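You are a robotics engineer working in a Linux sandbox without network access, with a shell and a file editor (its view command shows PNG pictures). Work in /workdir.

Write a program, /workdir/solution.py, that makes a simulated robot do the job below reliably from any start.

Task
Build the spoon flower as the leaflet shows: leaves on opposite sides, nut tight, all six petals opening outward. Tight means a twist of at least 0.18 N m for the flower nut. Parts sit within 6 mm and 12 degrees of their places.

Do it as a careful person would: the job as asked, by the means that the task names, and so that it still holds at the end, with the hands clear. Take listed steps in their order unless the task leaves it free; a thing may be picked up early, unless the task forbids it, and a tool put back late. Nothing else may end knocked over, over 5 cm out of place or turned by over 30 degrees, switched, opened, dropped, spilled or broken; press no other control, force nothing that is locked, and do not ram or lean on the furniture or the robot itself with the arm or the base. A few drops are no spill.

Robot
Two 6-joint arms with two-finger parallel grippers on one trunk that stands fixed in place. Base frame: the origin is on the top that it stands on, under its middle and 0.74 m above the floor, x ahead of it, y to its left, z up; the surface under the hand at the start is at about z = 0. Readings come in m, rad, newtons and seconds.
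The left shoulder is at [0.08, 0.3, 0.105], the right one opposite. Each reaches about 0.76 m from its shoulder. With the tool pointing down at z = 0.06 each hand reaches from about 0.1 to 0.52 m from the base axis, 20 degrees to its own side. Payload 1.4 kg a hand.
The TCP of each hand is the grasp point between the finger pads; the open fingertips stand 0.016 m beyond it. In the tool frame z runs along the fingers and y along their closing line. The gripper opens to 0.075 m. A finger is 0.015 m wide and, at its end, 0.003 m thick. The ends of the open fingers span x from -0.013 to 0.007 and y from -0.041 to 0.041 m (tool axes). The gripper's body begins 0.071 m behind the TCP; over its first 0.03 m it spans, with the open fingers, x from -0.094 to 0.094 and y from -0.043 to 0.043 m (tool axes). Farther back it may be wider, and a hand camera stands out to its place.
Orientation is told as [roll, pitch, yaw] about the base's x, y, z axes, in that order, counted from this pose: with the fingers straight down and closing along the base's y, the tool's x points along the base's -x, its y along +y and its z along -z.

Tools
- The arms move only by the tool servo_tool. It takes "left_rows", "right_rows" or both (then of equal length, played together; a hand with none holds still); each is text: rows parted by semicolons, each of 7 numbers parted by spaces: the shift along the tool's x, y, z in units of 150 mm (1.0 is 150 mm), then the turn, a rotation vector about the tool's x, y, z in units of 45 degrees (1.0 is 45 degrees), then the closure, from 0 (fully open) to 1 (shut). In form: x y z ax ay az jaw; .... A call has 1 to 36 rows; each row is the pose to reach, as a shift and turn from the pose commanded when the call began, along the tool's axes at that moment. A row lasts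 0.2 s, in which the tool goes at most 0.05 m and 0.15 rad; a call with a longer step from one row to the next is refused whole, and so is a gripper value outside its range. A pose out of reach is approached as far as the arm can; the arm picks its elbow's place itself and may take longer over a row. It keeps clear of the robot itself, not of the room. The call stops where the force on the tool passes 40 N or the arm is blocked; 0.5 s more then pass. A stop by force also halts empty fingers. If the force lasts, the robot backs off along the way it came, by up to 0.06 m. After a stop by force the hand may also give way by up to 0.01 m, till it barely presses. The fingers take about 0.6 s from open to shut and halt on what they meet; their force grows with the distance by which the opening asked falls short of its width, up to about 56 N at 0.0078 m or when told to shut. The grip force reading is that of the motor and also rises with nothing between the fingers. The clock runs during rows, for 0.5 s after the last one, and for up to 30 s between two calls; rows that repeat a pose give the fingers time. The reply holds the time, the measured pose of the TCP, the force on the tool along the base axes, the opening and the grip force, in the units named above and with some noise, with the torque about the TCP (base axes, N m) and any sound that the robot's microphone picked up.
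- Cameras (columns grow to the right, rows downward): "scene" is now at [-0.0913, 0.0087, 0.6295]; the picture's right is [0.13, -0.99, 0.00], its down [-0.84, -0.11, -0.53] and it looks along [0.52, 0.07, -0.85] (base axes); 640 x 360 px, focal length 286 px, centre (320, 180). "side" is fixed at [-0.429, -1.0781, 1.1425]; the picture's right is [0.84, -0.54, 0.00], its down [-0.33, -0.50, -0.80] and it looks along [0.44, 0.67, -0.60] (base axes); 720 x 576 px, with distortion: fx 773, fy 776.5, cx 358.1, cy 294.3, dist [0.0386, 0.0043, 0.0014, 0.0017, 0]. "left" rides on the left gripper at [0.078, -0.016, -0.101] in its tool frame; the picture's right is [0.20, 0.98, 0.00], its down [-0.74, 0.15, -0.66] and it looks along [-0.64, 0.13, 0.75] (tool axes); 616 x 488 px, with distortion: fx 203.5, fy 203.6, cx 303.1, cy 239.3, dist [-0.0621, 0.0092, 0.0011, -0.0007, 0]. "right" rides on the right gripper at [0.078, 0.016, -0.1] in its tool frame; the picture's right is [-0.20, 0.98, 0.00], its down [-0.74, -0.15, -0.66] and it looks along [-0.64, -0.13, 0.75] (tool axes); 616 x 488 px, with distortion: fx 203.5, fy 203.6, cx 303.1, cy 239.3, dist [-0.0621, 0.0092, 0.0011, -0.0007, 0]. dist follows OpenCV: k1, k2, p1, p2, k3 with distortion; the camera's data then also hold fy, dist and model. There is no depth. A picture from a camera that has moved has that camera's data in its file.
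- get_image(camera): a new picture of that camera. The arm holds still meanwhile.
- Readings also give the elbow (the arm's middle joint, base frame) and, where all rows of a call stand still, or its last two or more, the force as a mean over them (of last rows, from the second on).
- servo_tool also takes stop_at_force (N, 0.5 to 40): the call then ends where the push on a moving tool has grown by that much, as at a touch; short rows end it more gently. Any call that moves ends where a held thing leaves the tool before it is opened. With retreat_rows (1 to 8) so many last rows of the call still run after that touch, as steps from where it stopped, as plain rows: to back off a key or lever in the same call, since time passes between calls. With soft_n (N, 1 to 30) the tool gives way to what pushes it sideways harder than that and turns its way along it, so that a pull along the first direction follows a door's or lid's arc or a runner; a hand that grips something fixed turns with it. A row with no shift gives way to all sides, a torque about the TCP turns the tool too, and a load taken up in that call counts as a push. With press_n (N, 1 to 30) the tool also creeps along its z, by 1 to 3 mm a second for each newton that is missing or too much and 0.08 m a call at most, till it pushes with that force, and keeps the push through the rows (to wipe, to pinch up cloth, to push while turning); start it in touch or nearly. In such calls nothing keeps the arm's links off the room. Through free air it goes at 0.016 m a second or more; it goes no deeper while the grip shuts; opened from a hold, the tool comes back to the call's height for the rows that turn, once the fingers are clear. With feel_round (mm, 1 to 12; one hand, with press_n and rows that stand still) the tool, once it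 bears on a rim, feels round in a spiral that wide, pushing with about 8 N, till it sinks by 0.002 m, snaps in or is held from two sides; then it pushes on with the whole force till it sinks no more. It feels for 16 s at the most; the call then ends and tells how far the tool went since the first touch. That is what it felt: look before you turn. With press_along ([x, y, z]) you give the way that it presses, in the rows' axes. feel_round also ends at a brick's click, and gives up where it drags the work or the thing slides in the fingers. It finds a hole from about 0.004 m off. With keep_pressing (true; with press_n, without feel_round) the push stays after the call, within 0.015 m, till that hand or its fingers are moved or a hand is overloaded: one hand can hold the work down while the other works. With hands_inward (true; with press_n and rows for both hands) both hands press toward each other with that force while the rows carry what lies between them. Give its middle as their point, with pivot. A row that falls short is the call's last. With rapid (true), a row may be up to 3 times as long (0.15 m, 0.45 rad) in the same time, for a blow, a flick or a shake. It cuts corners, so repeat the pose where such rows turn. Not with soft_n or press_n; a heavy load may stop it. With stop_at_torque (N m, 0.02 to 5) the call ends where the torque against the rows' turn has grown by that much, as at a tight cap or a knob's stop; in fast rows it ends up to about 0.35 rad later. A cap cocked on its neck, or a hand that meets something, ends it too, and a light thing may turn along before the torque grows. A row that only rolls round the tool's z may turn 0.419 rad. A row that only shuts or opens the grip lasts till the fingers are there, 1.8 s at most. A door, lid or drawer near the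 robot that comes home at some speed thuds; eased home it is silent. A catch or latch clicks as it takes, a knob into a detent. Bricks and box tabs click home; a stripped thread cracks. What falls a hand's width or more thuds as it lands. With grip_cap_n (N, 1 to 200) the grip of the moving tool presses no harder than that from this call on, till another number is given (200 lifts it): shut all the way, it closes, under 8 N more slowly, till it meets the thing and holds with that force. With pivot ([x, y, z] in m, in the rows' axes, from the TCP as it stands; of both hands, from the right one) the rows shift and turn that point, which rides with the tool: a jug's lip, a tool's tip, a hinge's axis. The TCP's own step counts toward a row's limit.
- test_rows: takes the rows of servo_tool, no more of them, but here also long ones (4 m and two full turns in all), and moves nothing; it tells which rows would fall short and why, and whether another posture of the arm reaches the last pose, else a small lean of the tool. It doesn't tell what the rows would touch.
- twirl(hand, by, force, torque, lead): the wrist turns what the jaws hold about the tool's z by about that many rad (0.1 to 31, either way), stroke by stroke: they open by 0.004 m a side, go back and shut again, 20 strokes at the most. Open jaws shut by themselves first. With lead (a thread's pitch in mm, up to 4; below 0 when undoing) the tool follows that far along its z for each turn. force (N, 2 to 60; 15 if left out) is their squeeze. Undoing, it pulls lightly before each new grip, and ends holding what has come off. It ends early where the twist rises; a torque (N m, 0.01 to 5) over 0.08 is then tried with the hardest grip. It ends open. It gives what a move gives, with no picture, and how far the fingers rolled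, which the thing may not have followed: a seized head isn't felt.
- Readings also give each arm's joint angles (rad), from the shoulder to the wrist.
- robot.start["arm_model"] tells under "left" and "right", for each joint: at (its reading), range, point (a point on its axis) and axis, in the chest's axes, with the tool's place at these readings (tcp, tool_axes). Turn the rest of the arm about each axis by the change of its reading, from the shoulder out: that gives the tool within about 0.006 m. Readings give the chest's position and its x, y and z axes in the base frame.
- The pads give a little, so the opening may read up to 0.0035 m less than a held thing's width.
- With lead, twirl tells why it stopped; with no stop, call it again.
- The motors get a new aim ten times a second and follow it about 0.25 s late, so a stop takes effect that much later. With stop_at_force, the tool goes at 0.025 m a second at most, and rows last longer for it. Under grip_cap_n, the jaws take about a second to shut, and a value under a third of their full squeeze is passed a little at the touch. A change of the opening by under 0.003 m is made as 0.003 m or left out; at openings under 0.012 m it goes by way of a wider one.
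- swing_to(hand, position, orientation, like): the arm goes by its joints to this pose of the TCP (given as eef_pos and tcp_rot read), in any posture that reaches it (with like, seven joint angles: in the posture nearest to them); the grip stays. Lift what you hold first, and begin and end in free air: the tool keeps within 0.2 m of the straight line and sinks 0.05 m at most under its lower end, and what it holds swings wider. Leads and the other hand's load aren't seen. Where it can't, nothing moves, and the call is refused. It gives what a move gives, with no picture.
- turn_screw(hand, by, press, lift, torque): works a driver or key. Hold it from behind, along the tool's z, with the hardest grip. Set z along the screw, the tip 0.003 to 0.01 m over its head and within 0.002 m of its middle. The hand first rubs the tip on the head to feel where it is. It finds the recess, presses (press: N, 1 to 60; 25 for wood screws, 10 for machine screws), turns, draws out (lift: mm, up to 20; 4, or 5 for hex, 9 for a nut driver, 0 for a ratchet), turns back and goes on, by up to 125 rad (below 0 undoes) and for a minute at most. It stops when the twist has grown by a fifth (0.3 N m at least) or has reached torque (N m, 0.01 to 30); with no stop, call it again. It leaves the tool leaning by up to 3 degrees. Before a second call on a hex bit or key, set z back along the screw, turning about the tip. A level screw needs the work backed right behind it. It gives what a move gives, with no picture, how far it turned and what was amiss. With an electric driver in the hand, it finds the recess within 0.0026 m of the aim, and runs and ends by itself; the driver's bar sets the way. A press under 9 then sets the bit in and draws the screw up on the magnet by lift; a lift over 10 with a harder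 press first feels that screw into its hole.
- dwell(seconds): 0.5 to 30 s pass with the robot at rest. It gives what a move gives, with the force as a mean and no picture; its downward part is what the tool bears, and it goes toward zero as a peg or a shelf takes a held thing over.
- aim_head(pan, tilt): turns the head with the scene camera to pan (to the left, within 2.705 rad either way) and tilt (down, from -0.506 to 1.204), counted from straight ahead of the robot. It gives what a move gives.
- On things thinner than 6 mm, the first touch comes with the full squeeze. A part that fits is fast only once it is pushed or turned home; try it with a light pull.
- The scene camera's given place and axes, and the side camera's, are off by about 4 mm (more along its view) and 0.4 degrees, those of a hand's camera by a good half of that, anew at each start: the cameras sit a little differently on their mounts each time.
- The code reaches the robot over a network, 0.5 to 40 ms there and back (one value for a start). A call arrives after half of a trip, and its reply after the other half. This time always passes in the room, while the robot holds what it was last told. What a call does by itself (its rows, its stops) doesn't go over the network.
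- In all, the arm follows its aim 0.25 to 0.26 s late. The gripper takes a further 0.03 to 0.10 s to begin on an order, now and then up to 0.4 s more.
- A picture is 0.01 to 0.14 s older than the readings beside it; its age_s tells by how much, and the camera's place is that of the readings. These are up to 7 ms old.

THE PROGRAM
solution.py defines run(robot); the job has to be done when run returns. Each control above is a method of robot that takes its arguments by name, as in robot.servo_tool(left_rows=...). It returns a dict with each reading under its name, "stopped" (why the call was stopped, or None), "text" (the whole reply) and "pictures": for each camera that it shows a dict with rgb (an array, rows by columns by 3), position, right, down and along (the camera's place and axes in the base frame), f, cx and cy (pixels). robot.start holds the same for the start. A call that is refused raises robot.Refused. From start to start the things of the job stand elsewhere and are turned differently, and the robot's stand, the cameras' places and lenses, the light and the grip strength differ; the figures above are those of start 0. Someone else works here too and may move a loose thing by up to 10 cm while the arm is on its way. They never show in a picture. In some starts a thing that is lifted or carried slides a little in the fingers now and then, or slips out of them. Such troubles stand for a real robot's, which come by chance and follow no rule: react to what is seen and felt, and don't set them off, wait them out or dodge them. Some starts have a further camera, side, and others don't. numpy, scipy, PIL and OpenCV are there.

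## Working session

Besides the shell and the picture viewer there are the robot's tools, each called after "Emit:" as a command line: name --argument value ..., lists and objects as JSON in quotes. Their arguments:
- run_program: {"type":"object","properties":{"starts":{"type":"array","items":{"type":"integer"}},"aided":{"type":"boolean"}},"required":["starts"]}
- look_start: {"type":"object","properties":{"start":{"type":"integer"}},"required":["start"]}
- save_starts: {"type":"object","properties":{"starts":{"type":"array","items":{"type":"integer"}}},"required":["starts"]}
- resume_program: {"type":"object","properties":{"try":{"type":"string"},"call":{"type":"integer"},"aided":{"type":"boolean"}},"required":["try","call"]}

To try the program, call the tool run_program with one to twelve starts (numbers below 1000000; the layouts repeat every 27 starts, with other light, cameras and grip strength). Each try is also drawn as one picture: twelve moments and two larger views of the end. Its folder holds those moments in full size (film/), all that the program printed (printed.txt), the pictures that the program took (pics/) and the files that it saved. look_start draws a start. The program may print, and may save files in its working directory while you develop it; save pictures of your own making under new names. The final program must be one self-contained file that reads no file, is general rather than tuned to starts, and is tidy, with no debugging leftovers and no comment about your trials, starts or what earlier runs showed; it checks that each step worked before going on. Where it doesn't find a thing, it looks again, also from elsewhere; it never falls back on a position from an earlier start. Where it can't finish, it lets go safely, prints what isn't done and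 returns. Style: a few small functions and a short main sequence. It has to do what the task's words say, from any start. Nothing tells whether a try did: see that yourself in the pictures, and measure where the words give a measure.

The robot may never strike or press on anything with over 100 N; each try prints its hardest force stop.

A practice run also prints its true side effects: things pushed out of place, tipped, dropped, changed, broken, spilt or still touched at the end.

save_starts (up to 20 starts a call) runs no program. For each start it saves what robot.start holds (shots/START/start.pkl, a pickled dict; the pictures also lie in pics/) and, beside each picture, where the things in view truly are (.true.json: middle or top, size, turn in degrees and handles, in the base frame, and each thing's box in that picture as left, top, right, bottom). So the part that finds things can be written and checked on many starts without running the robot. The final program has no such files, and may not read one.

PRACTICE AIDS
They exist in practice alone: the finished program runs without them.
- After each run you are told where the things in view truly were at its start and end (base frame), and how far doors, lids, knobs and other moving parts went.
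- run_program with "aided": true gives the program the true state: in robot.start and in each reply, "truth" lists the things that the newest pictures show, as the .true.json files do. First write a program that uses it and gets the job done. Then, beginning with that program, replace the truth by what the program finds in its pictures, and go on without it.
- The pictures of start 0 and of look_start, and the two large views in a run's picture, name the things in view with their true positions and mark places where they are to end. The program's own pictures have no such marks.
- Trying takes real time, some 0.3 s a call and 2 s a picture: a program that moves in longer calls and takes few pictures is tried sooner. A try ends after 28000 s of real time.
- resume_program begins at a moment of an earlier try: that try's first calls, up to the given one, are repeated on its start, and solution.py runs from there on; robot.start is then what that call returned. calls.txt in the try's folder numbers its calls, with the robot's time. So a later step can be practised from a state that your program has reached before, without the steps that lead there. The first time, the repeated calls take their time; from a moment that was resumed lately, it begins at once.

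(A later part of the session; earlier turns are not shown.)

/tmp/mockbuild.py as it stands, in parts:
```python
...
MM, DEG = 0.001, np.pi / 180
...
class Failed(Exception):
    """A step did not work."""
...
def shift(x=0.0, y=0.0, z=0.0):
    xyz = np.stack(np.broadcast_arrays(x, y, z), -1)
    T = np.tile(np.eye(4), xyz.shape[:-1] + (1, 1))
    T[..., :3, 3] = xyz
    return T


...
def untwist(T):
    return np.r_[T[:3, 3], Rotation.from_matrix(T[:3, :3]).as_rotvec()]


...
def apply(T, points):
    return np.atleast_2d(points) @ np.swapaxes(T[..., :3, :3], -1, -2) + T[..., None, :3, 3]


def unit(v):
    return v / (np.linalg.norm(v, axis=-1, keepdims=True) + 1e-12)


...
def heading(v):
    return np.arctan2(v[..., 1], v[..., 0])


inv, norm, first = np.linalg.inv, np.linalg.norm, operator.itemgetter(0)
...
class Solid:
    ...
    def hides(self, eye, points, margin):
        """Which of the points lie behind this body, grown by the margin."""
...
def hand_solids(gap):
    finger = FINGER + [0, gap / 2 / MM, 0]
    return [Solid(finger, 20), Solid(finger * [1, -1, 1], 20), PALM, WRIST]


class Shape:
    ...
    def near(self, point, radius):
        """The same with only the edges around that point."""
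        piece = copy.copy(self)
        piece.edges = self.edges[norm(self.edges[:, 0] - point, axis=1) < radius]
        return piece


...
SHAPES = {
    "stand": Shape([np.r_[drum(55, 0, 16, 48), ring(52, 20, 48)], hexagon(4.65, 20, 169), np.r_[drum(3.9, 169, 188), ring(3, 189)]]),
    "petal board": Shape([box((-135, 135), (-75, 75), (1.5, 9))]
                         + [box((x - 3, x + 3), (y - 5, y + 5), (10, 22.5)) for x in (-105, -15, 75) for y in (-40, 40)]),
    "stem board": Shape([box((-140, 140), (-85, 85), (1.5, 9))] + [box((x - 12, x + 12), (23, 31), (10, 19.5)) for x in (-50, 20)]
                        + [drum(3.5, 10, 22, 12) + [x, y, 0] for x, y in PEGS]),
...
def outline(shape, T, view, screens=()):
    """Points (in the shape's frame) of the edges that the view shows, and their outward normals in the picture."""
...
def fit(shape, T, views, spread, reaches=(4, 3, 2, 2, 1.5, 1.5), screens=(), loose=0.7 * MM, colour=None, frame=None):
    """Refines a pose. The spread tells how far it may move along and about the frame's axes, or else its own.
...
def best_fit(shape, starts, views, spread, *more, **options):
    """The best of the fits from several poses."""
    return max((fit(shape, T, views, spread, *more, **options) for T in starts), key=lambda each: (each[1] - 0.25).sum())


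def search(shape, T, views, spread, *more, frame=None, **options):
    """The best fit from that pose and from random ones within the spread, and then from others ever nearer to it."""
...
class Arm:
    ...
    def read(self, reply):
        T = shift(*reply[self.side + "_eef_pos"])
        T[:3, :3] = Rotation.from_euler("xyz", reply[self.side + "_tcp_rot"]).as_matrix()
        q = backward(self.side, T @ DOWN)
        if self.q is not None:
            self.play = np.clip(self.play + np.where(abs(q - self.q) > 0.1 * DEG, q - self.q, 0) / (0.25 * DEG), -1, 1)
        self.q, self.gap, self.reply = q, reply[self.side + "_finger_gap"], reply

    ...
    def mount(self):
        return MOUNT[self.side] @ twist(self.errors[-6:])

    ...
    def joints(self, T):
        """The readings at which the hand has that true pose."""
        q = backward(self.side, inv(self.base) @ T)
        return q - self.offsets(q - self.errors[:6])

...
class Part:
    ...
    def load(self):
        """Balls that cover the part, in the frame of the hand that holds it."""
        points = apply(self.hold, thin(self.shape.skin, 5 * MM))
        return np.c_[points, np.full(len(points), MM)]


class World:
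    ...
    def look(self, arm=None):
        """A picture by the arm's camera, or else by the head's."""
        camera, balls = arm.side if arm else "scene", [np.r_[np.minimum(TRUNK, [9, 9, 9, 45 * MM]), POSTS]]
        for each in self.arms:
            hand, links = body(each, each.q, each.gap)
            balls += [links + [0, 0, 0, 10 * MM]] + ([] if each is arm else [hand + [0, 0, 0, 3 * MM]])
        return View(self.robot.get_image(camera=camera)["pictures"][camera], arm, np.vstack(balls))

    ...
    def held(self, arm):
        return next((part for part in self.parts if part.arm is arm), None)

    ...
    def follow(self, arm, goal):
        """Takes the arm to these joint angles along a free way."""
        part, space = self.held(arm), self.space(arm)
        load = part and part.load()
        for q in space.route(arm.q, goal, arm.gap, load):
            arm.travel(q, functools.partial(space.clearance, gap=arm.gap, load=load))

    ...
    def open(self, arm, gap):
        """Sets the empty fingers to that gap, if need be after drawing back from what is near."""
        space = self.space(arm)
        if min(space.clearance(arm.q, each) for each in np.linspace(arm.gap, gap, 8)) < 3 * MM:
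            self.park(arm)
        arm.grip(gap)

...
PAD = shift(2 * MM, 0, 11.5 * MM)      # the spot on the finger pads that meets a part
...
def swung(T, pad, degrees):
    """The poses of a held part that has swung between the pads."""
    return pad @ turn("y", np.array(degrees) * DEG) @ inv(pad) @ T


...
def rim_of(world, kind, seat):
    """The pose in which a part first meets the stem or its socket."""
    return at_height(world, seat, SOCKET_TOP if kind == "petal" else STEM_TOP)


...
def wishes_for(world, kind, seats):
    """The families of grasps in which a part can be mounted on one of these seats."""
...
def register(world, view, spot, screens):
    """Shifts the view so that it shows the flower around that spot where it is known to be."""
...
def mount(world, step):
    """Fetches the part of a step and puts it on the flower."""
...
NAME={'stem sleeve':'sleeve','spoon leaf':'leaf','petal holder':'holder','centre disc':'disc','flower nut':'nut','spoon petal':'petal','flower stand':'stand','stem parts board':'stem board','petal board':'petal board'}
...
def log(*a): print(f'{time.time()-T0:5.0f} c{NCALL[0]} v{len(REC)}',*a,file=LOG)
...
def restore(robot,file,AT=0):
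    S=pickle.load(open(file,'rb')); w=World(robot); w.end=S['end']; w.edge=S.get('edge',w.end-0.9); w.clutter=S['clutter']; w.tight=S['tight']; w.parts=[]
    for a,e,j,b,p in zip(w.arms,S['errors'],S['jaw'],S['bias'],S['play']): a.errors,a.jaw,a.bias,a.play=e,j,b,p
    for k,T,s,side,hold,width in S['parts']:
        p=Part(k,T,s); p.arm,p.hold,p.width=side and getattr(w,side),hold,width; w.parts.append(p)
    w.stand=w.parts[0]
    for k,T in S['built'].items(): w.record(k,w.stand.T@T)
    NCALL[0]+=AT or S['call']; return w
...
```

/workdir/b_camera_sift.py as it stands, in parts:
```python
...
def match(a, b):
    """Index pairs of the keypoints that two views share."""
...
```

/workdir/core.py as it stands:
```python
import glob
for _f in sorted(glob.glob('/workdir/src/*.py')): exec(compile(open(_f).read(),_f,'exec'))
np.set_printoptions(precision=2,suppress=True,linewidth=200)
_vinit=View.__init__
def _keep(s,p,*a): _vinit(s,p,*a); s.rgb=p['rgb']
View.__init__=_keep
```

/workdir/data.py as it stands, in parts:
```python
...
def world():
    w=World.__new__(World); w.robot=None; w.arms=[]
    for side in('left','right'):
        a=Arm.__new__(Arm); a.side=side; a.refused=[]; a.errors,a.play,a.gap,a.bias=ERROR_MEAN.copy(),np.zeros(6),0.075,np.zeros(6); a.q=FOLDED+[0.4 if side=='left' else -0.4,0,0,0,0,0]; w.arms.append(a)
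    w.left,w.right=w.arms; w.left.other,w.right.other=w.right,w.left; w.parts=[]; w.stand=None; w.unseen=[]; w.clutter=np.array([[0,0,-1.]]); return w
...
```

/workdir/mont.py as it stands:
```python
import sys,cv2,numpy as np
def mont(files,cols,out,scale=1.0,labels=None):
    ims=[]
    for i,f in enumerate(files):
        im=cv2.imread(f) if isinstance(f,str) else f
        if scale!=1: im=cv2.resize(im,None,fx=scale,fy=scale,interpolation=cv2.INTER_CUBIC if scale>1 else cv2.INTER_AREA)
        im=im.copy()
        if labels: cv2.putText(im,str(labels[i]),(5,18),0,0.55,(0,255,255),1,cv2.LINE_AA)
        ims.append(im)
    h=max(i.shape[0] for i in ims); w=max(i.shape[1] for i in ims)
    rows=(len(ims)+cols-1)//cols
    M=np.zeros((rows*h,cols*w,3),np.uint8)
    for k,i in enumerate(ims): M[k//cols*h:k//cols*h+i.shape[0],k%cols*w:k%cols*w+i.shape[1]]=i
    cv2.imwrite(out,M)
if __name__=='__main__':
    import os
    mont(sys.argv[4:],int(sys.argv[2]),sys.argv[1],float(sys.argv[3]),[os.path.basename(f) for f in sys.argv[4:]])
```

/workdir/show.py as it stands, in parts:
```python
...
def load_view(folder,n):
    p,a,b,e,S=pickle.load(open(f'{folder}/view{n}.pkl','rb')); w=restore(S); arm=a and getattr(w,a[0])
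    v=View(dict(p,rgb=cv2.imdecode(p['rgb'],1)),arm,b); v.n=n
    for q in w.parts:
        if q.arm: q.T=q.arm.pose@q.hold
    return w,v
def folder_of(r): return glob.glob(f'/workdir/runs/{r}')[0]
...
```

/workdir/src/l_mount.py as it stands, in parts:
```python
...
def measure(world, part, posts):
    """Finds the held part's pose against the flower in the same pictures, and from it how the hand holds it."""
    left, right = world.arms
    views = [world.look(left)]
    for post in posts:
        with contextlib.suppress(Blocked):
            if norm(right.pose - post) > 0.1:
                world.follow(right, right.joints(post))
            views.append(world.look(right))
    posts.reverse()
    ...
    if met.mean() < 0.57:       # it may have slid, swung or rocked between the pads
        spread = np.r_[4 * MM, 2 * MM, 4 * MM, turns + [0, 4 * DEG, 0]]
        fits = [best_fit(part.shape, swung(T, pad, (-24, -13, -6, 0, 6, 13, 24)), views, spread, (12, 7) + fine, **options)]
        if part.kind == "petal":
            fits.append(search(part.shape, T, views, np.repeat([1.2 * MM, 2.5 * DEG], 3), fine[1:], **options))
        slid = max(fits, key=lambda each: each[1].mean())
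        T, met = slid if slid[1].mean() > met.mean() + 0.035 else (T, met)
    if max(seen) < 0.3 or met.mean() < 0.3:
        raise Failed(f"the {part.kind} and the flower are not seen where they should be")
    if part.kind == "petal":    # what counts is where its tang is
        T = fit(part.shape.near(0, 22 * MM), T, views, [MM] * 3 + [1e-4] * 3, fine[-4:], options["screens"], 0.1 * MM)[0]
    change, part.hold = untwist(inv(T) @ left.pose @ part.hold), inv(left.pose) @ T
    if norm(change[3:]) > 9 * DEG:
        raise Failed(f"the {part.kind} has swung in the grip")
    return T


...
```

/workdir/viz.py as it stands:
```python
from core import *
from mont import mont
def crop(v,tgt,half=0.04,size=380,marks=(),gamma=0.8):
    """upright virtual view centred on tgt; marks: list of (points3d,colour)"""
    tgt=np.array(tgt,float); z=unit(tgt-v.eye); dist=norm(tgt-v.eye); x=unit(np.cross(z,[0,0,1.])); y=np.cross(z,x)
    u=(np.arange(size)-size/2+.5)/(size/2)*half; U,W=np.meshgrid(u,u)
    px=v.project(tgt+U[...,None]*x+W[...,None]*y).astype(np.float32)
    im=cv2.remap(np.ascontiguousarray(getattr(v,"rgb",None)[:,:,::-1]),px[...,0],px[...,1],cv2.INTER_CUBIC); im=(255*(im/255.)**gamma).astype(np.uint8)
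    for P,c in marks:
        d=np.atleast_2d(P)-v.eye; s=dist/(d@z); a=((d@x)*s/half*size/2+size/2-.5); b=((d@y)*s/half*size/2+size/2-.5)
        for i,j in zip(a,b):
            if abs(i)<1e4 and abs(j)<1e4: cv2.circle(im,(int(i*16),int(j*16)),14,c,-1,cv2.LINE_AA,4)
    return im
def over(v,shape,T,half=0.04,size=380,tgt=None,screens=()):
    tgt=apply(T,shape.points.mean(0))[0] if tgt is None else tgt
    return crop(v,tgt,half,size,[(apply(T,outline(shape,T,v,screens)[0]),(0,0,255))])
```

```bash
cd /workdir; cp -r src old/src_v16; cat > var5.py <<'EOF'
def measure(world, part, posts):
    """Finds the held part's pose against the flower in the same pictures, and from it how the hand holds it."""
    left, right = world.arms
    views = [world.look(left)]
    for post in posts:
        with contextlib.suppress(Blocked):
            if norm(right.pose - post) > 0.1:
                world.follow(right, right.joints(post))
            views.append(world.look(right))
    posts.reverse()
    pad, T, hand, eye = left.pose @ PAD, left.pose @ part.hold, (hand_solids(left.gap), left.pose), views[0].eye
    seen = [register(world, view, T[:3, 3], [hand, (part.shape.solids, T)]) for view in views]
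    options = dict(screens=[hand, (world.stand.shape.solids, world.stand.T)], loose=0.25 * MM, frame=pad)
    fine, turns = (5, 4, 3, 2, 2, 1.5, 1.5), np.array([0.01, 2 if part.kind == "petal" else 0.01, 0.01]) * DEG
    ray, drift, part.drift = unit(T[:3, 3] - eye), views[0].eye - eye - part.drift, views[0].eye - eye
    blind = part.kind == "petal" and len(outline(part.shape, T, views[0], options["screens"])[0]) < 30
    gain = 0.035
    if blind:
        T = shift(*drift - ray * (drift @ ray) * ALONG) @ T
        frame = shift(*T[:3, 3]); frame[:3, :3] = Rotation.align_vectors([ray], [[0, 0, 1]])[0].as_matrix()
        spread = np.r_[ACROSS, ACROSS, 2 * MM, [1e-4] * 3]
        T, met = fit(part.shape, T, views, spread, fine, **dict(options, frame=frame))
        gain = GAIN
    else:
        T, met = fit(part.shape, T, views, np.r_[[2 * MM] * 3, turns], fine, **options)
    m0=met.mean()
    if met.mean() < 0.57:       # it may have slid, swung or rocked between the pads
        wide = np.r_[4 * MM, 2 * MM, 4 * MM, turns + [0, 4 * DEG, 0]]
        fits = [best_fit(part.shape, swung(T, pad, (-24, -13, -6, 0, 6, 13, 24)), views, wide, (12, 7) + fine, **options)]
        if part.kind == "petal":
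            fits.append(search(part.shape, T, views, np.repeat([1.2 * MM, 2.5 * DEG], 3), fine[1:], **options))
        slid = max(fits, key=lambda each: each[1].mean())
        if blind and VERB: print('   ',round(m0,2),round(slid[1].mean(),2),np.round(seen,2),(part.drift/MM).round(1))
        if slid[1].mean() > met.mean() + gain:
            (T, met), blind = slid, False
    if max(seen) < 0.3 or met.mean() < 0.3:
        raise Failed(f"the {part.kind} and the flower are not seen where they should be")
    if part.kind == "petal":    # what counts is where its tang is
        if blind:
            T = fit(part.shape.near(0, 22 * MM), T, views, np.minimum(spread, MM), fine[-4:], options["screens"], 0.1 * MM, frame=frame)[0]
        else:
            T = fit(part.shape.near(0, 22 * MM), T, views, [MM] * 3 + [1e-4] * 3, fine[-4:], options["screens"], 0.1 * MM)[0]
    change, part.hold = untwist(inv(T) @ left.pose @ part.hold), inv(left.pose) @ T
    if norm(change[3:]) > 9 * DEG:
        raise Failed(f"the {part.kind} has swung in the grip")
    return T
import os
ACROSS=float(os.environ.get('ACROSS',0.15))*MM; GAIN=float(os.environ.get('GAIN',0.1)); ALONG=float(os.environ.get('ALONG',1)); VERB=int(os.environ.get('VERB',0))
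EOF
cat > t85.py <<'EOF'
"""replay the measures of the petals of some steps: t85.py 'PAT,PAT' steps N [variant file]"""
from show import *
import re,data
G=measure.__globals__
if len(sys.argv)>4: exec(open(sys.argv[4]).read(),G)
ALL=[]
for f in sorted(sum((glob.glob(f'runs/{p}') for p in sys.argv[1].split(',')),[])):
    seqs=[];pv=0
    for l in open(f+'/log.txt'):
        m=re.match(r' *\d+ c(\d+) v(\d+) (.*)',l)
        if not m: continue
        v=int(m[2]); t=m[3].strip()
        if t.startswith('MOUNT'): step,kind=t.split()[1:3]
        if t.startswith('enter') and step in sys.argv[2].split(','): seqs.append((step,[]))
        if t.startswith('measure') and step in sys.argv[2].split(','): seqs[-1][1].append(range(pv,v))
        pv=v
    for step,seq in seqs:
        hold=None; E=[]; drift=np.zeros(3)
        for ns in seq[:int(sys.argv[3])]:
            W=[load_view(f,n) for n in ns]; w=W[0][0]; views=[v for _,v in W]; p=w.held(w.left); p.drift=drift
            if hold is not None: p.hold=hold
            it=iter(views); w.look=lambda a:next(it); w.follow=lambda *a:None
            try: T=G['measure'](w,p,[w.right.pose]*(len(ns)-1))
            except Failed as e: E.append([20,20,20,20]); continue
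            hold=p.hold; drift=p.drift; S=pickle.load(open(f'{f}/view{ns[0]}.pkl','rb'))[4]['truth']+pickle.load(open(f'{f}/view{ns[-1]}.pkl','rb'))[4]['truth']
            mid=apply(T,p.shape.middle)[0]; t=min((t for t in S if NAME.get(t['name'])==p.kind),key=lambda t:norm(mid-t['centre']),default=None); st=[t for t in S if t['name']=='flower stand']
            if t and st and norm(mid-t['centre'])<0.02: E.append(np.r_[(t['centre']-mid+apply(w.stand.T,[0,0,0.0945])[0]-st[0]['centre'])/MM,np.arccos(T[2,2].clip(-1,1))/DEG-t['tilt']])
        E=np.array(E).reshape(-1,4)
        if len(E): ALL.append(E); print(f[5:],step,' '.join(f'{np.hypot(*e[:2]):.1f}' for e in E),'mean',E.mean(0).round(1),'sd',E.std(0).round(1),flush=True)
E=np.vstack(ALL); print('ALL rms',np.sqrt((E**2).mean(0)).round(2),'mean',E.mean(0).round(2),'>2.5mm',(np.hypot(E[:,0],E[:,1])>2.5).sum(),'of',len(E),'sd',np.mean([e.std(0) for e in ALL],0).round(2))
EOF
export OMP_NUM_THREADS=1; (VERB=1 timeout 250 python3 t85.py '062_start183,060_start146' 11 8 var5.py > o1.txt 2>&1 &  (timeout 250 python3 t85.py '062_start17?,062_start18[27]' 12 8 var5.py;timeout 250 python3 t85.py '062_start17?,062_start18[27]' 12 8) > o2.txt 2>&1; wait); cat o1.txt o2.txt
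```

```text
060_start146 11 0.8 0.6 0.6 0.9 0.2 0.8 0.3 0.6 mean [-0.1  0.4 -0.7 -1.2] sd [0.4 0.3 0.5 1.3]
    0.53 0.58 [0.54 0.59 0.54] [ 0.5 -0.2  0.5]
    0.52 0.58 [0.52 0.51 0.6 ] [0.7 0.5 0.1]
    0.52 0.58 [0.55 0.6  0.47] [ 0.8 -0.4  0.2]
    0.53 0.55 [0.48 0.52 0.61] [ 0.  -0.6  0.8]
    0.52 0.59 [0.52 0.61 0.53] [ 0.2 -0.1  0.7]
    0.52 0.55 [0.49 0.51 0.6 ] [0.3 0.1 0.3]
    0.48 0.52 [0.53 0.61 0.5 ] [ 0.8 -0.2 -0. ]
    0.56 0.59 [0.52 0.54 0.61] [ 0.4  0.8 -0.1]
062_start183 11 2.3 1.6 2.3 0.9 1.3 1.2 1.5 1.1 mean [ 0.7 -1.1 -1.1  0.1] sd [0.4 0.9 0.4 0.3]
    0.49 0.57 [0.56 0.56 0.52] [0.4 0.9 0.4]
    0.49 0.56 [0.5  0.52 0.55] [ 0.4 -0.4  0.5]
    0.43 0.57 [0.51 0.56 0.52] [0.6 0.1 0.2]
    0.52 0.58 [0.53 0.55 0.58] [-0.4  1.   0.6]
    0.47 0.53 [0.52 0.58 0.51] [0.5 0.1 0. ]
    0.43 0.56 [0.52 0.49 0.56] [0.7 0.  0. ]
    0.53 0.57 [0.55 0.57 0.48] [ 0.3 -0.3  0.1]
    0.5 0.58 [0.53 0.53 0.58] [ 0.1  0.3 -0.1]
062_start183 11 2.2 3.7 2.6 2.9 2.7 3.9 2.9 3.1 mean [ 0.7  2.9 -1.7  1.1] sd [0.5 0.5 0.7 3.8]
    0.48 0.57 [0.44 0.53 0.48] [0.3 0.3 0.4]
    0.41 0.49 [0.44 0.43 0.56] [ 0.3 -0.3 -0.4]
    0.49 0.52 [0.45 0.54 0.46] [ 0.4 -0.1  0. ]
    0.56 0.61 [0.49 0.5  0.45] [-0.6 -0.4  1. ]
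    0.5 0.56 [0.48 0.56 0.49] [-0.3  0.6  1.6]
    0.48 0.58 [0.43 0.49 0.46] [ 0.3 -0.1 -0.6]
    0.43 0.54 [0.45 0.46 0.53] [ 0.   0.7 -0. ]
062_start183 11 2.8 1.0 0.9 0.8 1.1 2.0 2.0 4.8 mean [ 0.4 -0.7 -0.4 -0.9] sd [1.1 1.8 1.4 1.3]
    0.52 0.55 [0.43 0.49 0.55] [ 0.3 -0.3  0.1]
    0.52 0.6 [0.43 0.54 0.48] [ 0.  -0.4  0.3]
    0.49 0.58 [0.48 0.5  0.52] [-0.2 -0.1  0.5]
    0.56 0.61 [0.48 0.49 0.5 ] [-0.2  1.1  0.1]
    0.49 0.57 [0.43 0.55 0.49] [ 0.1  0.2 -0. ]
    0.48 0.57 [0.44 0.49 0.51] [-0.3 -0.1  0.1]
    0.5 0.54 [0.47 0.52 0.47] [-0.3  0.4  1.4]
062_start183 11 2.3 2.5 2.4 1.1 0.7 1.3 1.4 1.0 mean [ 1.2 -0.9 -1.4  0.2] sd [0.6 0.6 0.6 0.9]
    0.51 0.68 [0.47 0.54 0.51] [-0.5  0.6  1.7]
    0.47 0.55 [0.44 0.5  0.53] [-0.1  0.1  0.5]
    0.33 0.56 [0.5  0.53 0.49] [ 0.3 -0.2 -0.2]
    0.43 0.55 [0.48 0.48 0.47] [-0.   0.7  0. ]
    0.41 0.55 [0.41 0.52 0.53] [ 0.1 -1.4  0.3]
    0.44 0.59 [0.45 0.53 0.51] [ 0.2  0.2 -0.2]
    0.5 0.53 [0.45 0.49 0.54] [ 0.3 -0.3  0.1]
062_start183 11 3.4 5.0 28.3 5.0 9.2 4.1 6.0 6.6 mean [4.3 7.  3.9 7. ] sd [6.  5.1 6.1 5.3]
    0.49 0.55 [0.47 0.51 0.54] [ 0.3 -0.6  0.2]
    0.55 0.57 [0.42 0.51 0.5 ] [ 0.3 -0.3  0.1]
    0.53 0.58 [0.48 0.47 0.5 ] [0.3 0.4 0.3]
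    0.54 0.56 [0.46 0.52 0.49] [-0.4  0.4  1.6]
    0.46 0.47 [0.46 0.5  0.47] [-0.6 -1.   1.1]
    0.56 0.62 [0.53 0.43 0.53] [ 0.2 -0.6  0.7]
    0.48 0.54 [0.53 0.51 0.41] [-0.2 -0.9  1.9]
062_start183 11 1.9 0.3 0.8 0.4 0.7 0.7 0.9 mean [ 0.1  0.1 -0.5  0. ] sd [0.5 0.8 0.3 0.9]
ALL rms [2.95 3.65 3.02 3.8 ] mean [ 1.05  1.11 -0.26  0.9 ] >2.5mm 17 of 55 sd [1.37 1.42 1.42 1.96]
062_start170 12 1.4 1.5 1.1 1.3 1.1 1.2 0.7 0.7 mean [-0.8 -0.7  0.1 -0.2] sd [0.4 0.4 0.5 0.4]
062_start171 12 1.0 1.0 0.7 mean [ 0.9 -0.1  0.5  1.7] sd [0.1 0.3 0.2 0.5]
062_start175 12 0.5 0.6 0.5 0.8 mean [-0.1  0.3 -0.7  0.4] sd [0.4 0.2 0.4 0.5]
062_start176 12 1.5 1.4 0.8 0.7 1.3 mean [ 0.8  0.7 -0.3  0.2] sd [0.2 0.3 0.4 0.5]
062_start179 12 2.2 0.2 0.4 0.6 1.8 mean [-0.2 -0.1  0.3  0.2] sd [1.1 0.6 1.1 0.8]
062_start179 12 0.6 1.2 0.6 mean [-0.1  0.7 -0.4 -0.6] sd [0.3 0.4 0.1 0.3]
062_start182 12 0.8 1.0 0.6 0.5 0.4 0.7 mean [-0.5 -0.3 -1.1  0.1] sd [0.3 0.2 0.3 1. ]
062_start187 12 0.8 2.6 2.2 2.9 2.3 1.9 2.3 1.8 mean [-0.6  1.9 -1.5  0.2] sd [0.1 0.8 0.5 0.3]
ALL rms [0.77 1.07 1.   0.79] mean [-0.21  0.35 -0.48  0.2 ] >2.5mm 2 of 42 sd [0.37 0.4  0.45 0.53]
062_start170 12 2.1 1.9 0.8 1.1 0.9 1.0 0.6 1.2 mean [-0.4 -0.7 -0.1 -0.7] sd [0.8 0.7 0.5 0.2]
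062_start171 12 0.8 0.7 0.5 mean [ 0.6 -0.2  0.   0.3] sd [0.1 0.2 0.9 0.8]
062_start175 12 0.8 0.5 0.2 0.7 mean [-0.2 -0.  -0.5  0.3] sd [0.6 0.2 0.7 0.7]
062_start176 12 1.5 1.5 0.8 0.7 1.2 mean [ 0.9  0.6 -0.2  0.3] sd [0.3 0.2 0.3 0.6]
062_start179 12 2.1 0.5 0.3 1.9 1.2 mean [-0.9 -0.4  0.1  0.9] sd [0.7 0.6 0.9 0.3]
062_start179 12 0.5 0.8 0.4 mean [-0.3  0.3 -0.7 -0.6] sd [0.2 0.4 0.2 0.3]
062_start182 12 0.3 0.7 0.4 0.9 0.8 0.9 mean [-0.3 -0.1 -0.9  2.2] sd [0.2 0.6 0.4 1. ]
062_start187 12 0.9 0.8 1.1 0.4 0.6 0.5 0.5 0.3 mean [-0.3  0.1 -0.7  0.2] sd [0.3 0.5 0.4 0.6]
ALL rms [0.74 0.66 0.77 1.14] mean [-0.16 -0.11 -0.36  0.37] >2.5mm 0 of 42 sd [0.41 0.42 0.54 0.55]
```

```bash
cd /workdir; cat show.py | head -40; sed -n 75,150p src/h_grasp.py; sed -n 60,143p src/k_pick.py; grep -n "def unhidden" -B1 -A45 src/j_survey.py
```

```text
"""overlay the world's belief on recorded views: show.py RUN first last [half] [cols]; each view is drawn with the state recorded at the following view"""
from data import *
from viz import crop
from mont import mont
import sys
def load_view(folder,n):
    p,a,b,e,S=pickle.load(open(f'{folder}/view{n}.pkl','rb')); w=restore(S); arm=a and getattr(w,a[0])
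    v=View(dict(p,rgb=cv2.imdecode(p['rgb'],1)),arm,b); v.n=n
    for q in w.parts:
        if q.arm: q.T=q.arm.pose@q.hold
    return w,v
def folder_of(r): return glob.glob(f'/workdir/runs/{r}')[0]
if __name__=='__main__':
    f=folder_of(sys.argv[1]); half=float(sys.argv[4]) if len(sys.argv)>4 else 0.03; I=[];L=[]
    for n in range(int(sys.argv[2]),int(sys.argv[3])+1):
        w,v=load_view(f,n); held=[p for p in w.parts if p.arm]
        c=held[0].middle if held and held[0].kind!='petal' else apply(held[0].T,[0,0,0.02])[0] if held else apply(w.stand.T,[0,0,0.17])[0]
        I.append(crop(v,c,half,300,[(apply(p.T,outline(p.shape,p.T,v)[0]),(0,0,255) if p.arm else (0,255,0)) for p in w.parts if p.arm or p is w.stand])); L.append(f'{n} {v.arm.side} {norm(v.eye-c):.2f}')
    mont(I,int(sys.argv[5]) if len(sys.argv)>5 else 4,'/workdir/v/a.png',1,L)
        room[abs(np.array(q) - refused).max(-1).min(0) < 6 * DEG] = -1
    for each, (_, gap) in zip(q, stations):
        good = room >= LEAST
        if good.any():
            room[good] = np.minimum(room[good], space.clearance(each[good], gap))
    return room


def to_pick(space, T, choice, least=LEAST):
    """The grasps with which the hand can come down on a part that lies in that pose."""
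    poses, width = T @ choice.poses, choice.width
    stations = [(shift(z=lift) @ poses, width + SPARE) for lift in (0, LIFT / 3, LIFT)] + [(poses, width)]
    return choice.rated(room_along(space, stations), least)


def resting(kind, pitch, askew=(0, 0, 0)):
    """The pose of a part that rests in that pitch on the bench, at the origin."""
    lean = twist(np.r_[0, 0, 0, askew]) @ turn("y", pitch * DEG)
    skin = apply(lean, SHAPES[kind].skin)
    return shift(*-skin[:, :2].mean(0), -skin[:, 2].min()) @ lean


def pitch_of(part):
    return max(KINDS[part.kind][1], key=lambda pitch: turn("y", pitch * DEG)[2, :3] @ part.T[2, :3])


def from_above(kind, pitch, choice):
    """The grasps that keep the hand off the bench, wherever a part may lie in that pitch."""
    balls = carry(resting(kind, pitch) @ choice.poses, hand_balls("left", choice.width + SPARE))
    fingers, bulk = np.split(balls[..., 2] - balls[..., 3], [2 * len(FINGER_BALLS)], 1)
    return choice.rated(np.minimum(fingers.min(1), bulk.min(1) - 8 * MM), 1.5 * MM)


def free_places(world, space, kind, pitches, askew=0):
    """Random poses in which a part could rest on the bare bench. Later ones are more cramped, and askew by up to that angle."""
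    for lean, margin in np.linspace([-0.2 * askew, 22 * MM], [askew, 8 * MM], 6000).clip(0):
        place = shift(*RNG.uniform([0.1, max(world.edge + 0.07, -0.3)], [0.5, 0.45])) @ turn("z", RNG.uniform(0, 2 * np.pi))
        place = place @ resting(kind, RNG.choice(pitches), RNG.normal(0, lean, 3))
        points = apply(place, SHAPES[kind].skin[::10])
        if points[:, 1].max() < space.end - 0.05 and min(space.tree.query(points)[0].min(), off_boxes(points @ np.eye(3, 4), FEET)) > margin:
            yield place


def ways_to_move(world, part, later=False):
    """Each arm with the grasps in which it can pick the part up; odd ones only if the others have no room."""
    spaces, ways = [world.space(arm, [part], alone=True, later=later) for arm in world.arms], []
    for use in GRASPS:
        if use != "odd" or max(choice.best for _, choice in ways) < -3 * MM:
            ways += [(space.arm, to_pick(space, part.T, choice).some(30)) for space in spaces for choice in grasps(part.kind, use)]
    return ways


def ease(world, part, later=False):
    return max(choice.best for _, choice in ways_to_move(world, part, later))


def better_place(world, part, taker, wanted, later):
    """An arm, its grasps and a place to put the part, from where the taker can pick it up as wanted, now or later.
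    The place is None if no sound grasp can set the part down as it lies."""
    spaces = {arm: world.space(arm, [part], alone=True, later=later) for arm in world.arms}
    ways = ways_to_move(world, part)
    arm, choice = max(ways, key=lambda way: way[1].best)
    if not len(choice.poses):
        raise Failed(f"no way to move a {part.kind}")
    sound, found = min(0, choice.best) - 12 * MM, [(-1, arm, choice, None)]
    for count, place in enumerate(free_places(world, spaces[taker], part.kind, [pitch_of(part)])):
        after, fall = to_pick(spaces[taker], place, wanted.some(30), MM).best, 6 * MM * (count % 3 == 0)
        place = shift(z=fall) @ place       # not every grasp leaves the room to set it right down
        for arm, choice in ways:
            if choice.best > sound and (after > -1 or count % 10 == 0):
                there = to_pick(spaces[arm], place, choice)
                merit = there.best + max(after, -0.05) - norm(place[:2, 3] - [0.25, 0]) / 100 - 1.5 * fall
                found += [(merit, arm, there, place)] * int(there.best > sound)
        if count > 60 and sum(merit > sound - 8 * MM for merit, *_ in found) > 8:
            break
    return max(found, key=first)[1:]
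    part.arm, part.T = None, shift(*(arm.pose - goal)[:2, 3], -apply(place, part.shape.skin)[:, 2].min()) @ place
    arm.grip(part.width + SPARE)
    arm.glide(goal, UP @ goal, 8 * MM)


def relocate(world, part, taker, wanted, later=False):
    helper, choice, place = better_place(world, part, taker, wanted, later)
    take(world, helper, part, choice)
    if place is None:
        put_away(world, helper)
        raise Failed(f"the {part.kind} has to be found anew")
    put(world, helper, place)


def pick_up(world, arm, part, wanted):
    """Picks a part up with one of the wanted grasps; if need be, it is first put in a better place."""
    for _ in range(3):
        choice = to_pick(world.space(arm, [part], alone=True), part.T, wanted, MM)
        if len(choice.poses):
            return take(world, arm, part, choice)
        relocate(world, part, arm, wanted)
    raise Failed(f"the {part.kind} cannot be picked up as it has to be")


@functools.cache
def offers():
    """Easy poses of the right hand between the two arms."""
    batches = (forward("right", q[slack(q) > 15 * DEG]) for q in RNG.uniform(LOW, HIGH, (20, 20000, 6)))
    return np.concatenate([poses[(abs(poses[:, :3, 3] - [0.28, 0, 0.21]) < [0.17, 0.3, 0.13]).all(1)] for poses in batches])


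def beside(pose, width, wanted):
    """The wanted grasps that the left hand can take while the right one holds the part in that pose."""
    left, right = hand_balls("left", wanted.width + SPARE), hand_balls("right", width + SPARE)
    for balls in left, right:
        balls[2 * len(FINGER_BALLS):, 3] += 6 * MM
    room = apart(carry(wanted.poses, left), carry(pose, right)) - 3 * MM
    reached = (slack(backward("left", offers()[:300, None] @ inv(pose) @ wanted.poses)) > 15 * DEG).mean(0)
    return wanted.rated(np.minimum(room, (reached - 0.015) * 0.1), 0)


def meeting(world, part, wanted):
    """The best pose in which the right hand can hold the part out: its merit, the pose, and the left hand's grasp and width."""
    T, which = RNG.choice(offers(), 20000) @ part.hold, RNG.integers(len(wanted.poses), size=20000)
    hands = [(world.right, T @ inv(part.hold), part.width + SPARE), (world.left, T @ wanted.poses[which], wanted.width + SPARE)]
    good = np.flatnonzero(slack(world.left.joints(hands[1][1])) > 10 * DEG)[:500]
    room, bodies = [], []
    for arm, poses, gap in hands:
        stations = [(poses[good], gap), (poses[good] @ BACK, gap)]
        room.append(room_along(world.space(arm, [part], alone=True), stations))
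        pieces = [body(arm, arm.joints(poses), gap) for poses, _ in stations]
        balls = np.concatenate([each for hand, links in pieces for each in (hand, links + BERTH)], 1)
        bodies.append(balls[:, balls[0, :, 3] > 0.012])
    room = np.min(room + [apart(*bodies) - 10 * MM], 0)
    fall = T[good, 2, 3] + 3 * (world.edge + 0.15 - T[good, 1, 3]).clip(0)      # better low and over the mapped bench
    merit = np.minimum(room, 12 * MM) + wanted.merit[which[good]] - fall / 50 - (room < 2 * MM)
    best = good[merit.argmax()]
    return merit.max(), T[best], wanted.poses[which[best]], wanted.width


def hand_over(world, part, wishes):
    """Passes a part from the right hand to the left one."""
    left, right = world.arms
    wishes = [beside(inv(part.hold), part.width, wanted) for wanted in wishes]
    merit, T, pose, width = max((meeting(world, part, wanted) for wanted in wishes if len(wanted.poses)), key=first, default=[-1] * 4)
    if merit < -0.5:
        raise Failed(f"no room to hand the {part.kind} over")
    world.open(left, width + SPARE)
    giving, gap = T @ inv(part.hold), part.width + SPARE
    world.move(right, giving)
    right.settle(giving, 1.5 * MM)
    part.T = right.pose @ part.hold
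    world.follow(left, left.joints(part.T @ pose @ BACK))
    left.settle(part.T @ pose @ BACK, 1.5 * MM)
    close_on(world, left, part, pose, width)
    right.grip(gap)
    right.glide(giving, giving @ BACK, 6 * MM)


def swung(T, pad, degrees):
    """The poses of a held part that has swung between the pads."""
    return pad @ turn("y", np.array(degrees) * DEG) @ inv(pad) @ T


93-
94:def unhidden(space, point, eyes, size):
95-    """From which of these eyes no other thing hides one of that size at the point."""
96-    sight = point + unit(eyes - point)[..., None, :] * np.arange(size, 0.09 + size, 2 * MM)[:, None]
97-    return space.tree.query(sight)[0].min(-1) > 3 * MM
98-
99-
100-def viewpoint(space, point, eyes, rises, size):
101-    """The hand pose from which the camera adds most to what these eyes tell of a thing of that size at the point.
102-    It looks down at a slope between the rises. Returns the doubt that is left and the pose."""
103-    def told(eye):
104-        ray = unit(point - eye)
105-        return (np.eye(3) - ray[:, :, None] * ray[:, None]) / np.maximum(norm(point - eye, axis=1), 0.1 + size)[:, None, None] ** 2
106-
107-    arm = space.arm
108-    hand, camera = outlooks(arm, [point], (0.09 + size, 0.5), rises)
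109-    good = in_sight(arm, camera, point, 20 * MM)[:, 0]
110-    hand, eye = hand[good], camera[good, :3, 3]
111-    doubt = np.trace(inv(told(np.reshape(eyes, (-1, 3))).sum(0) + told(eye) + 5 * np.eye(3)), axis1=1, axis2=2)
112-    for some in np.array_split(np.argsort(doubt), 1 + len(doubt) // 100):
113-        some = some[unhidden(space, point, eye[some], size)]
114-        for i in some[space.clearance(arm.joints(hand[some]), arm.gap) > 10 * MM]:
115-            if apart(np.c_[np.linspace(point, eye[i], 60), np.zeros(60)], space.other) > 3 * MM:
116-                return doubt[i], hand[i]
117-    return np.inf, None
118-
119-
120-def look_closer(world, point, count, rises, size, used=()):
121-    """Near pictures of a point from different sides, and from others than those already used."""
122-    views = []
123-    for _ in range(count):
124-        eyes = [view.eye for view in [*used, *views]]
125-        doubt, T, arm = min(((*viewpoint(world.space(arm, alone=True), point, eyes, rises, size), arm) for arm in world.arms),
126-                            key=first)
127-        with contextlib.suppress(Failed):
128-            if T is not None:
129-                world.move(arm, T)
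130-                if apart(np.c_[np.linspace(point, (T @ arm.mount())[:3, 3], 30), np.full(30, size)], world.space(arm).other) < 0:
131-                    world.park(arm.other)
132-                views.append(world.look(arm))
133-    return views
134-
135-
136-def find_fixtures(world, views):
137-    """Finds the stand and the boards, and by them the errors of the arms. The boards are much alike, so both ways are tried."""
138-    def score(kind, T):
139-        return np.concatenate([evidence(SHAPES[kind], T, view, 2)[2] for view in views]).mean()
```

```bash
cd /workdir; cat > t86.py <<'EOF'
"""visibility of the held petal for each wish: t86.py RUN step"""
from show import *
f=folder_of(sys.argv[1])
for step in map(int,sys.argv[2].split(',')):
    w=restore(pickle.load(open(f'{f}/mount{step}.pkl','rb')))
    seat=w.seat(step); t=time.time()
    print(f,step,'stand',(w.stand.T[:3,3]/MM).round(),'seat heading',round(heading(seat[:3,0])/DEG))
    for wanted in wishes_for(w,'petal',seat[None]):
        T=shift(z=3*MM)@rim_of(w,'petal',seat); out=[]
        pts=SHAPES['petal'].near(0,32*MM).edges[::3,0]
        for pose,m in zip(wanted.poses,wanted.merit):
            H=T@pose; eye=(H@w.left.mount())[:3,3]; keep=np.ones(len(pts),bool)
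            for solids,S in (hand_solids(wanted.width),H),(w.stand.shape.solids,w.stand.T):
                for s in solids: keep&=~s.hides(apply(inv(S),eye)[0],apply(inv(S)@T,pts),0.8*MM)
            out.append(f"{np.arccos(-pose[2,2])/DEG:.0f}/{heading(pose[:3,2])/DEG:.0f}{'^' if pose[2,0]>0 else 'v'}:{m/MM:.1f},{keep.mean()*100:.0f}")
        print('  ',wanted.width,len(pts),' '.join(out))
EOF
export OMP_NUM_THREADS=1; (for r in 062_start183 060_start146 060_start142; do timeout 100 python3 t86.py $r 11,12,13; done > o1.txt 2>&1 & for r in 062_start187 062_start176 060_start157; do timeout 100 python3 t86.py $r 11,12,13; done > o2.txt 2>&1; wait); cat o1.txt o2.txt | cut -c1-420; grep -E "take|inspect|MOUNT|meeting" runs/062_start183/log.txt | sed -n '/MOUNT 11/,$p' | cut -c1-150 | head -20
```

```text
/workdir/runs/062_start183 11 stand [357. 395.   0.] seat heading 146
Traceback (most recent call last):
  File "/workdir/t86.py", line 8, in <module>
    for wanted in wishes_for(w,'petal',seat[None]):
                  ~~~~~~~~~~^^^^^^^^^^^^^^^^^^^^^^
  File "/workdir/src/l_mount.py", line 36, in wishes_for
    space = world.space(world.left, alone=True)
  File "/workdir/src/g_world.py", line 87, in space
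    points = np.vstack([self.clutter] + [apply(part.T, part.shape.skin) for part in things + self.coming(later)])
                                                                                             ~~~~~~~~~~~^^^^^^^
  File "/workdir/src/g_world.py", line 76, in coming
    return [Part(STEPS[step][0], self.seat(step)) for step in self.to_do() if later or step == self.unsure]
                                                                                               ^^^^^^^^^^^
AttributeError: 'World' object has no attribute 'unsure'
/workdir/runs/060_start146 11 stand [357. 395.   0.] seat heading -155
Traceback (most recent call last):
  File "/workdir/t86.py", line 8, in <module>
    for wanted in wishes_for(w,'petal',seat[None]):
                  ~~~~~~~~~~^^^^^^^^^^^^^^^^^^^^^^
  File "/workdir/src/l_mount.py", line 36, in wishes_for
    space = world.space(world.left, alone=True)
  File "/workdir/src/g_world.py", line 87, in space
    points = np.vstack([self.clutter] + [apply(part.T, part.shape.skin) for part in things + self.coming(later)])
                                                                                             ~~~~~~~~~~~^^^^^^^
  File "/workdir/src/g_world.py", line 76, in coming
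    return [Part(STEPS[step][0], self.seat(step)) for step in self.to_do() if later or step == self.unsure]
                                                                                               ^^^^^^^^^^^
AttributeError: 'World' object has no attribute 'unsure'
Traceback (most recent call last):
  File "/workdir/t86.py", line 5, in <module>
    w=restore(pickle.load(open(f'{f}/mount{step}.pkl','rb')))
                          ~~~~^^^^^^^^^^^^^^^^^^^^^^^^^^^^^
FileNotFoundError: [Errno 2] No such file or directory: '/workdir/runs/060_start142/mount11.pkl'
/workdir/runs/062_start187 11 stand [358.  95.   0.] seat heading 78
Traceback (most recent call last):
  File "/workdir/t86.py", line 8, in <module>
    for wanted in wishes_for(w,'petal',seat[None]):
                  ~~~~~~~~~~^^^^^^^^^^^^^^^^^^^^^^
  File "/workdir/src/l_mount.py", line 36, in wishes_for
    space = world.space(world.left, alone=True)
  File "/workdir/src/g_world.py", line 87, in space
    points = np.vstack([self.clutter] + [apply(part.T, part.shape.skin) for part in things + self.coming(later)])
                                                                                             ~~~~~~~~~~~^^^^^^^
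  File "/workdir/src/g_world.py", line 76, in coming
    return [Part(STEPS[step][0], self.seat(step)) for step in self.to_do() if later or step == self.unsure]
                                                                                               ^^^^^^^^^^^
AttributeError: 'World' object has no attribute 'unsure'
/workdir/runs/062_start176 11 stand [358.  46.   0.] seat heading 81
Traceback (most recent call last):
  File "/workdir/t86.py", line 8, in <module>
    for wanted in wishes_for(w,'petal',seat[None]):
                  ~~~~~~~~~~^^^^^^^^^^^^^^^^^^^^^^
  File "/workdir/src/l_mount.py", line 36, in wishes_for
    space = world.space(world.left, alone=True)
  File "/workdir/src/g_world.py", line 87, in space
    points = np.vstack([self.clutter] + [apply(part.T, part.shape.skin) for part in things + self.coming(later)])
                                                                                             ~~~~~~~~~~~^^^^^^^
  File "/workdir/src/g_world.py", line 76, in coming
    return [Part(STEPS[step][0], self.seat(step)) for step in self.to_do() if later or step == self.unsure]
                                                                                               ^^^^^^^^^^^
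AttributeError: 'World' object has no attribute 'unsure'
/workdir/runs/060_start157 11 stand [358. 496.   0.] seat heading -152
Traceback (most recent call last):
  File "/workdir/t86.py", line 8, in <module>
    for wanted in wishes_for(w,'petal',seat[None]):
                  ~~~~~~~~~~^^^^^^^^^^^^^^^^^^^^^^
  File "/workdir/src/l_mount.py", line 36, in wishes_for
    space = world.space(world.left, alone=True)
  File "/workdir/src/g_world.py", line 87, in space
    points = np.vstack([self.clutter] + [apply(part.T, part.shape.skin) for part in things + self.coming(later)])
                                                                                             ~~~~~~~~~~~^^^^^^^
  File "/workdir/src/g_world.py", line 76, in coming
    return [Part(STEPS[step][0], self.seat(step)) for step in self.to_do() if later or step == self.unsure]
                                                                                               ^^^^^^^^^^^
AttributeError: 'World' object has no attribute 'unsure'
 2183 c1245 v195 MOUNT 11 petal
 2184 c1245 v195   take left petal [ 98.84 635.91   3.23] tilt 44 rel 102 merit 7.9
 2210 c1266 v196   take right petal [419.53  50.58   3.16] tilt 38 rel 96 merit 11.8
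 2227 c1284 v197    meeting 15 [256.24 101.28 118.9 ] rel 85 0.007 0
 2297 c1326 v202   inspect [57 57 52 55 57 57 54 53 54] hold [-0.7 -0.2  1.4  2.8  2.9 -2.8] true-seen [-1.23  0.87 -1.75] yaw 10.0/10 tilt 44/43.4 38
 2533 c1468 v242   inspect [57 57 52 52 53 57 57 56 55] hold [-3.8  2.4 -2.2 -0.9 -7.6 -3. ] true-seen [-2.36  1.07 -1.35] yaw -5.0/-5 tilt 8/8.3 33
 3035 c1692 v321   inspect [39 40 37 38 39 40 40 40 40] hold [  4.4   4.7   2.1  -1.1 -36.2   8.3] true-seen [-3.67  2.91  0.91] yaw -71.0/-83 tilt 11
 3302 c1854 v364 MOUNT 11 petal
 3302 c1854 v364   take right petal [218.91  84.86   3.5 ] tilt 44 rel 102 merit 11.9
 3318 c1870 v365    meeting 15 [189.44  27.52 133.37] rel 85 0.007 0
 3371 c1904 v370   inspect [55 55 55 48 49 55 55 54 55] hold [-1.7 -1.   1.5  2.7  1.8 -1.9] true-seen [-1.17  1.33 -1.33] yaw 89.0/89 tilt 35/34.1 29
 3639 c2056 v416   inspect [56 56 55 56 57 54 56 56 54] hold [-0.   0.4 -2.8 -1.3  4.  -7. ] true-seen [-1.97  1.36 -1.5 ] yaw -47.0/-47 tilt 39/37.5 
 4219 c2400 v543   inspect [56 56 57 56 56 55 52 56 49] hold [ 0.1  1.9 -0.8 -2.9 -2.3  1.1] true-seen [-2.38  2.07 -1.55] yaw -92.0/-94 tilt 98/99.1 
 4713 c2710 v640 MOUNT 11 petal
 4713 c2710 v640   take right petal [233.77 -92.49   3.5 ] tilt 44 rel 102 merit 11.9
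 4730 c2724 v641    meeting 15 [188.88  26.91 133.61] rel 85 0.007 0
 4777 c2760 v646   inspect [55 54 54 52 44 55 56 53 54] hold [ 0.1 -1.2  1.2  3.4  2.8 -1.6] true-seen [-1.02  1.59 -1.24] yaw 89.0/88 tilt 35/34.3 23
```

```bash
cd /workdir; grep -n "World.__new__\|def restore" -A3 data.py | head; sed -i 's/w=World.__new__(World)/w=World.__new__(World); w.unsure=None/' data.py; grep -c "unsure" data.py; export OMP_NUM_THREADS=1; sed -i 's/    seat=w.seat(step); t=time.time()/    seat=w.seat(step); w.unsure=None/' t86.py; (for r in 062_start183 060_start146 060_start157; do timeout 100 python3 t86.py $r 11,12,13; done > o1.txt 2>&1 & for r in 062_start187 062_start176; do timeout 100 python3 t86.py $r 11,12,13; done > o2.txt 2>&1; wait); cat o1.txt o2.txt | grep -v "^  File\|^    \|^Trace" | cut -c1-420
```

```text
8:    w=World.__new__(World); w.robot=None; w.arms=[]
9-    for side in('left','right'):
10-        a=Arm.__new__(Arm); a.side=side; a.refused=[]; a.errors,a.play,a.gap,a.bias=ERROR_MEAN.copy(),np.zeros(6),0.075,np.zeros(6); a.q=FOLDED+[0.4 if side=='left' else -0.4,0,0,0,0,0]; w.arms.append(a)
11-    w.left,w.right=w.arms; w.left.other,w.right.other=w.right,w.left; w.parts=[]; w.stand=None; w.unseen=[]; w.clutter=np.array([[0,0,-1.]]); return w
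--
60:def restore(file):
61-    """offline world from a full state dump"""
62-    S=pickle.load(open(file,'rb')) if isinstance(file,str) else file; w=world(); w.built={}; w.end=S['end']; w.edge=S.get('edge',w.end and w.end-0.9); w.lacking=False; w.tight=S['tight']; w.truth=S['truth']
63-    if S['clutter'] is not None: w.clutter=S['clutter']
1
/workdir/runs/062_start183 11 stand [357. 395.   0.] seat heading 146
   0.007 30 45/-145v:3.8,90 43/-153v:3.6,100 67/-110v:3.1,17 72/-106v:2.6,27 81/-98v:2.5,30 76/-102v:2.4,27 85/-94v:2.2,27 41/-161v:1.6,100
FileNotFoundError: [Errno 2] No such file or directory: '/workdir/runs/062_start183/mount12.pkl'
/workdir/runs/060_start146 11 stand [357. 395.   0.] seat heading -155
   0.036000000000000004 30 56/180v:3.2,100 52/180v:3.1,100 48/180v:3.1,100 44/180v:3.1,100 60/180v:3.0,100 40/180v:3.0,100 64/180v:2.7,100 36/180v:2.7,100 32/180v:2.4,100 68/180v:2.4,100 72/180v:2.2,100 28/180v:1.8,100 76/180v:1.7,100 80/180v:0.9,100 24/180v:-0.2,100
   0.007 30 45/145^:3.8,67 45/145v:3.8,97 43/153v:3.6,100 43/153^:3.6,100 41/161^:3.5,100 41/-161v:3.5,100 41/161v:3.5,100 41/-161^:3.5,100 40/171^:3.5,100 40/-171v:3.5,100 40/-171^:3.5,100 40/171v:3.5,100 39/-180v:3.5,100 39/180v:3.5,100 43/-153^:2.0,100
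/workdir/runs/060_start146 12 stand [357. 395.   0.] seat heading 85
   0.007 30 67/-110v:3.1,27 72/-106v:2.1,27 76/-102v:1.0,27 85/-94v:0.6,30 81/-98v:0.4,30
/workdir/runs/060_start146 13 stand [357. 395.   0.] seat heading -35
   0.036000000000000004 30 60/0v:2.4,0 56/0v:2.4,0 64/0v:2.3,0 52/0v:2.2,0 68/0v:2.1,0 48/0v:2.0,13 44/0v:1.8,13 40/0v:1.6,13 36/0v:0.4,17
/workdir/runs/060_start157 11 stand [358. 496.   0.] seat heading -152
   0.007 30 45/145^:3.8,73 45/-145v:3.8,57 45/-145^:3.8,73 43/153v:3.6,100 43/153^:3.6,93 43/-153v:3.6,80 43/-153^:3.6,97 41/161^:3.5,100 41/161v:3.5,100 41/-161v:3.5,93 41/-161^:3.5,100 40/171^:3.5,100 40/-171v:3.5,100 40/171v:3.5,100 40/-171^:3.5,100 39/-180v:3.5,100 39/180v:3.5,100 45/145v:2.0,100
/workdir/runs/060_start157 12 stand [358. 496.   0.] seat heading 88
   0.036000000000000004 30 56/0v:3.9,0 60/0v:3.9,0 52/0v:3.7,7 64/0v:3.7,0 48/0v:2.7,13 44/0v:1.0,13
   0.007 30 72/-106v:2.2,27 76/-102v:0.8,27 81/-98v:-0.0,27 85/-94v:-0.0,27
FileNotFoundError: [Errno 2] No such file or directory: '/workdir/runs/060_start157/mount13.pkl'
/workdir/runs/062_start187 11 stand [358.  95.   0.] seat heading 78
   0.007 30 45/-145v:3.8,87 67/-110v:3.1,17 72/-106v:2.9,27 76/-102v:2.7,27 81/-98v:2.5,30 43/-153v:1.4,100
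/workdir/runs/062_start187 12 stand [358.  95.   0.] seat heading -42
   0.036000000000000004 30 56/0v:1.2,0 60/0v:1.1,0 52/0v:1.0,0 48/0v:0.8,13 64/0v:0.7,0 44/0v:0.6,13 40/0v:0.2,13 68/0v:0.1,0 36/0v:-0.9,17 32/0v:-2.1,33 28/0v:-3.2,40
/workdir/runs/062_start187 13 stand [358.  95.   0.] seat heading -162
   0.036000000000000004 30 60/180^:2.0,100 64/180^:1.8,100 56/180^:1.8,100 68/180^:1.4,100 52/180^:1.3,100
   0.007 30 45/145v:3.8,97 43/153v:3.6,100 41/161v:3.2,100 81/98v:2.5,40 85/94v:2.2,47
/workdir/runs/062_start176 11 stand [358.  46.   0.] seat heading 81
   0.007 30 45/-145v:3.8,87 43/-153v:3.5,100
/workdir/runs/062_start176 12 stand [358.  46.   0.] seat heading -39
   0.036000000000000004 30 56/0v:3.9,0 60/0v:3.9,0 52/0v:3.7,3 64/0v:3.7,0 48/0v:3.5,13 44/0v:3.3,13 40/0v:3.1,13 36/0v:2.9,13 32/0v:0.6,27
/workdir/runs/062_start176 13 stand [358.  46.   0.] seat heading -159
   0.007 30 45/145v:3.8,100 43/153v:3.0,100
```

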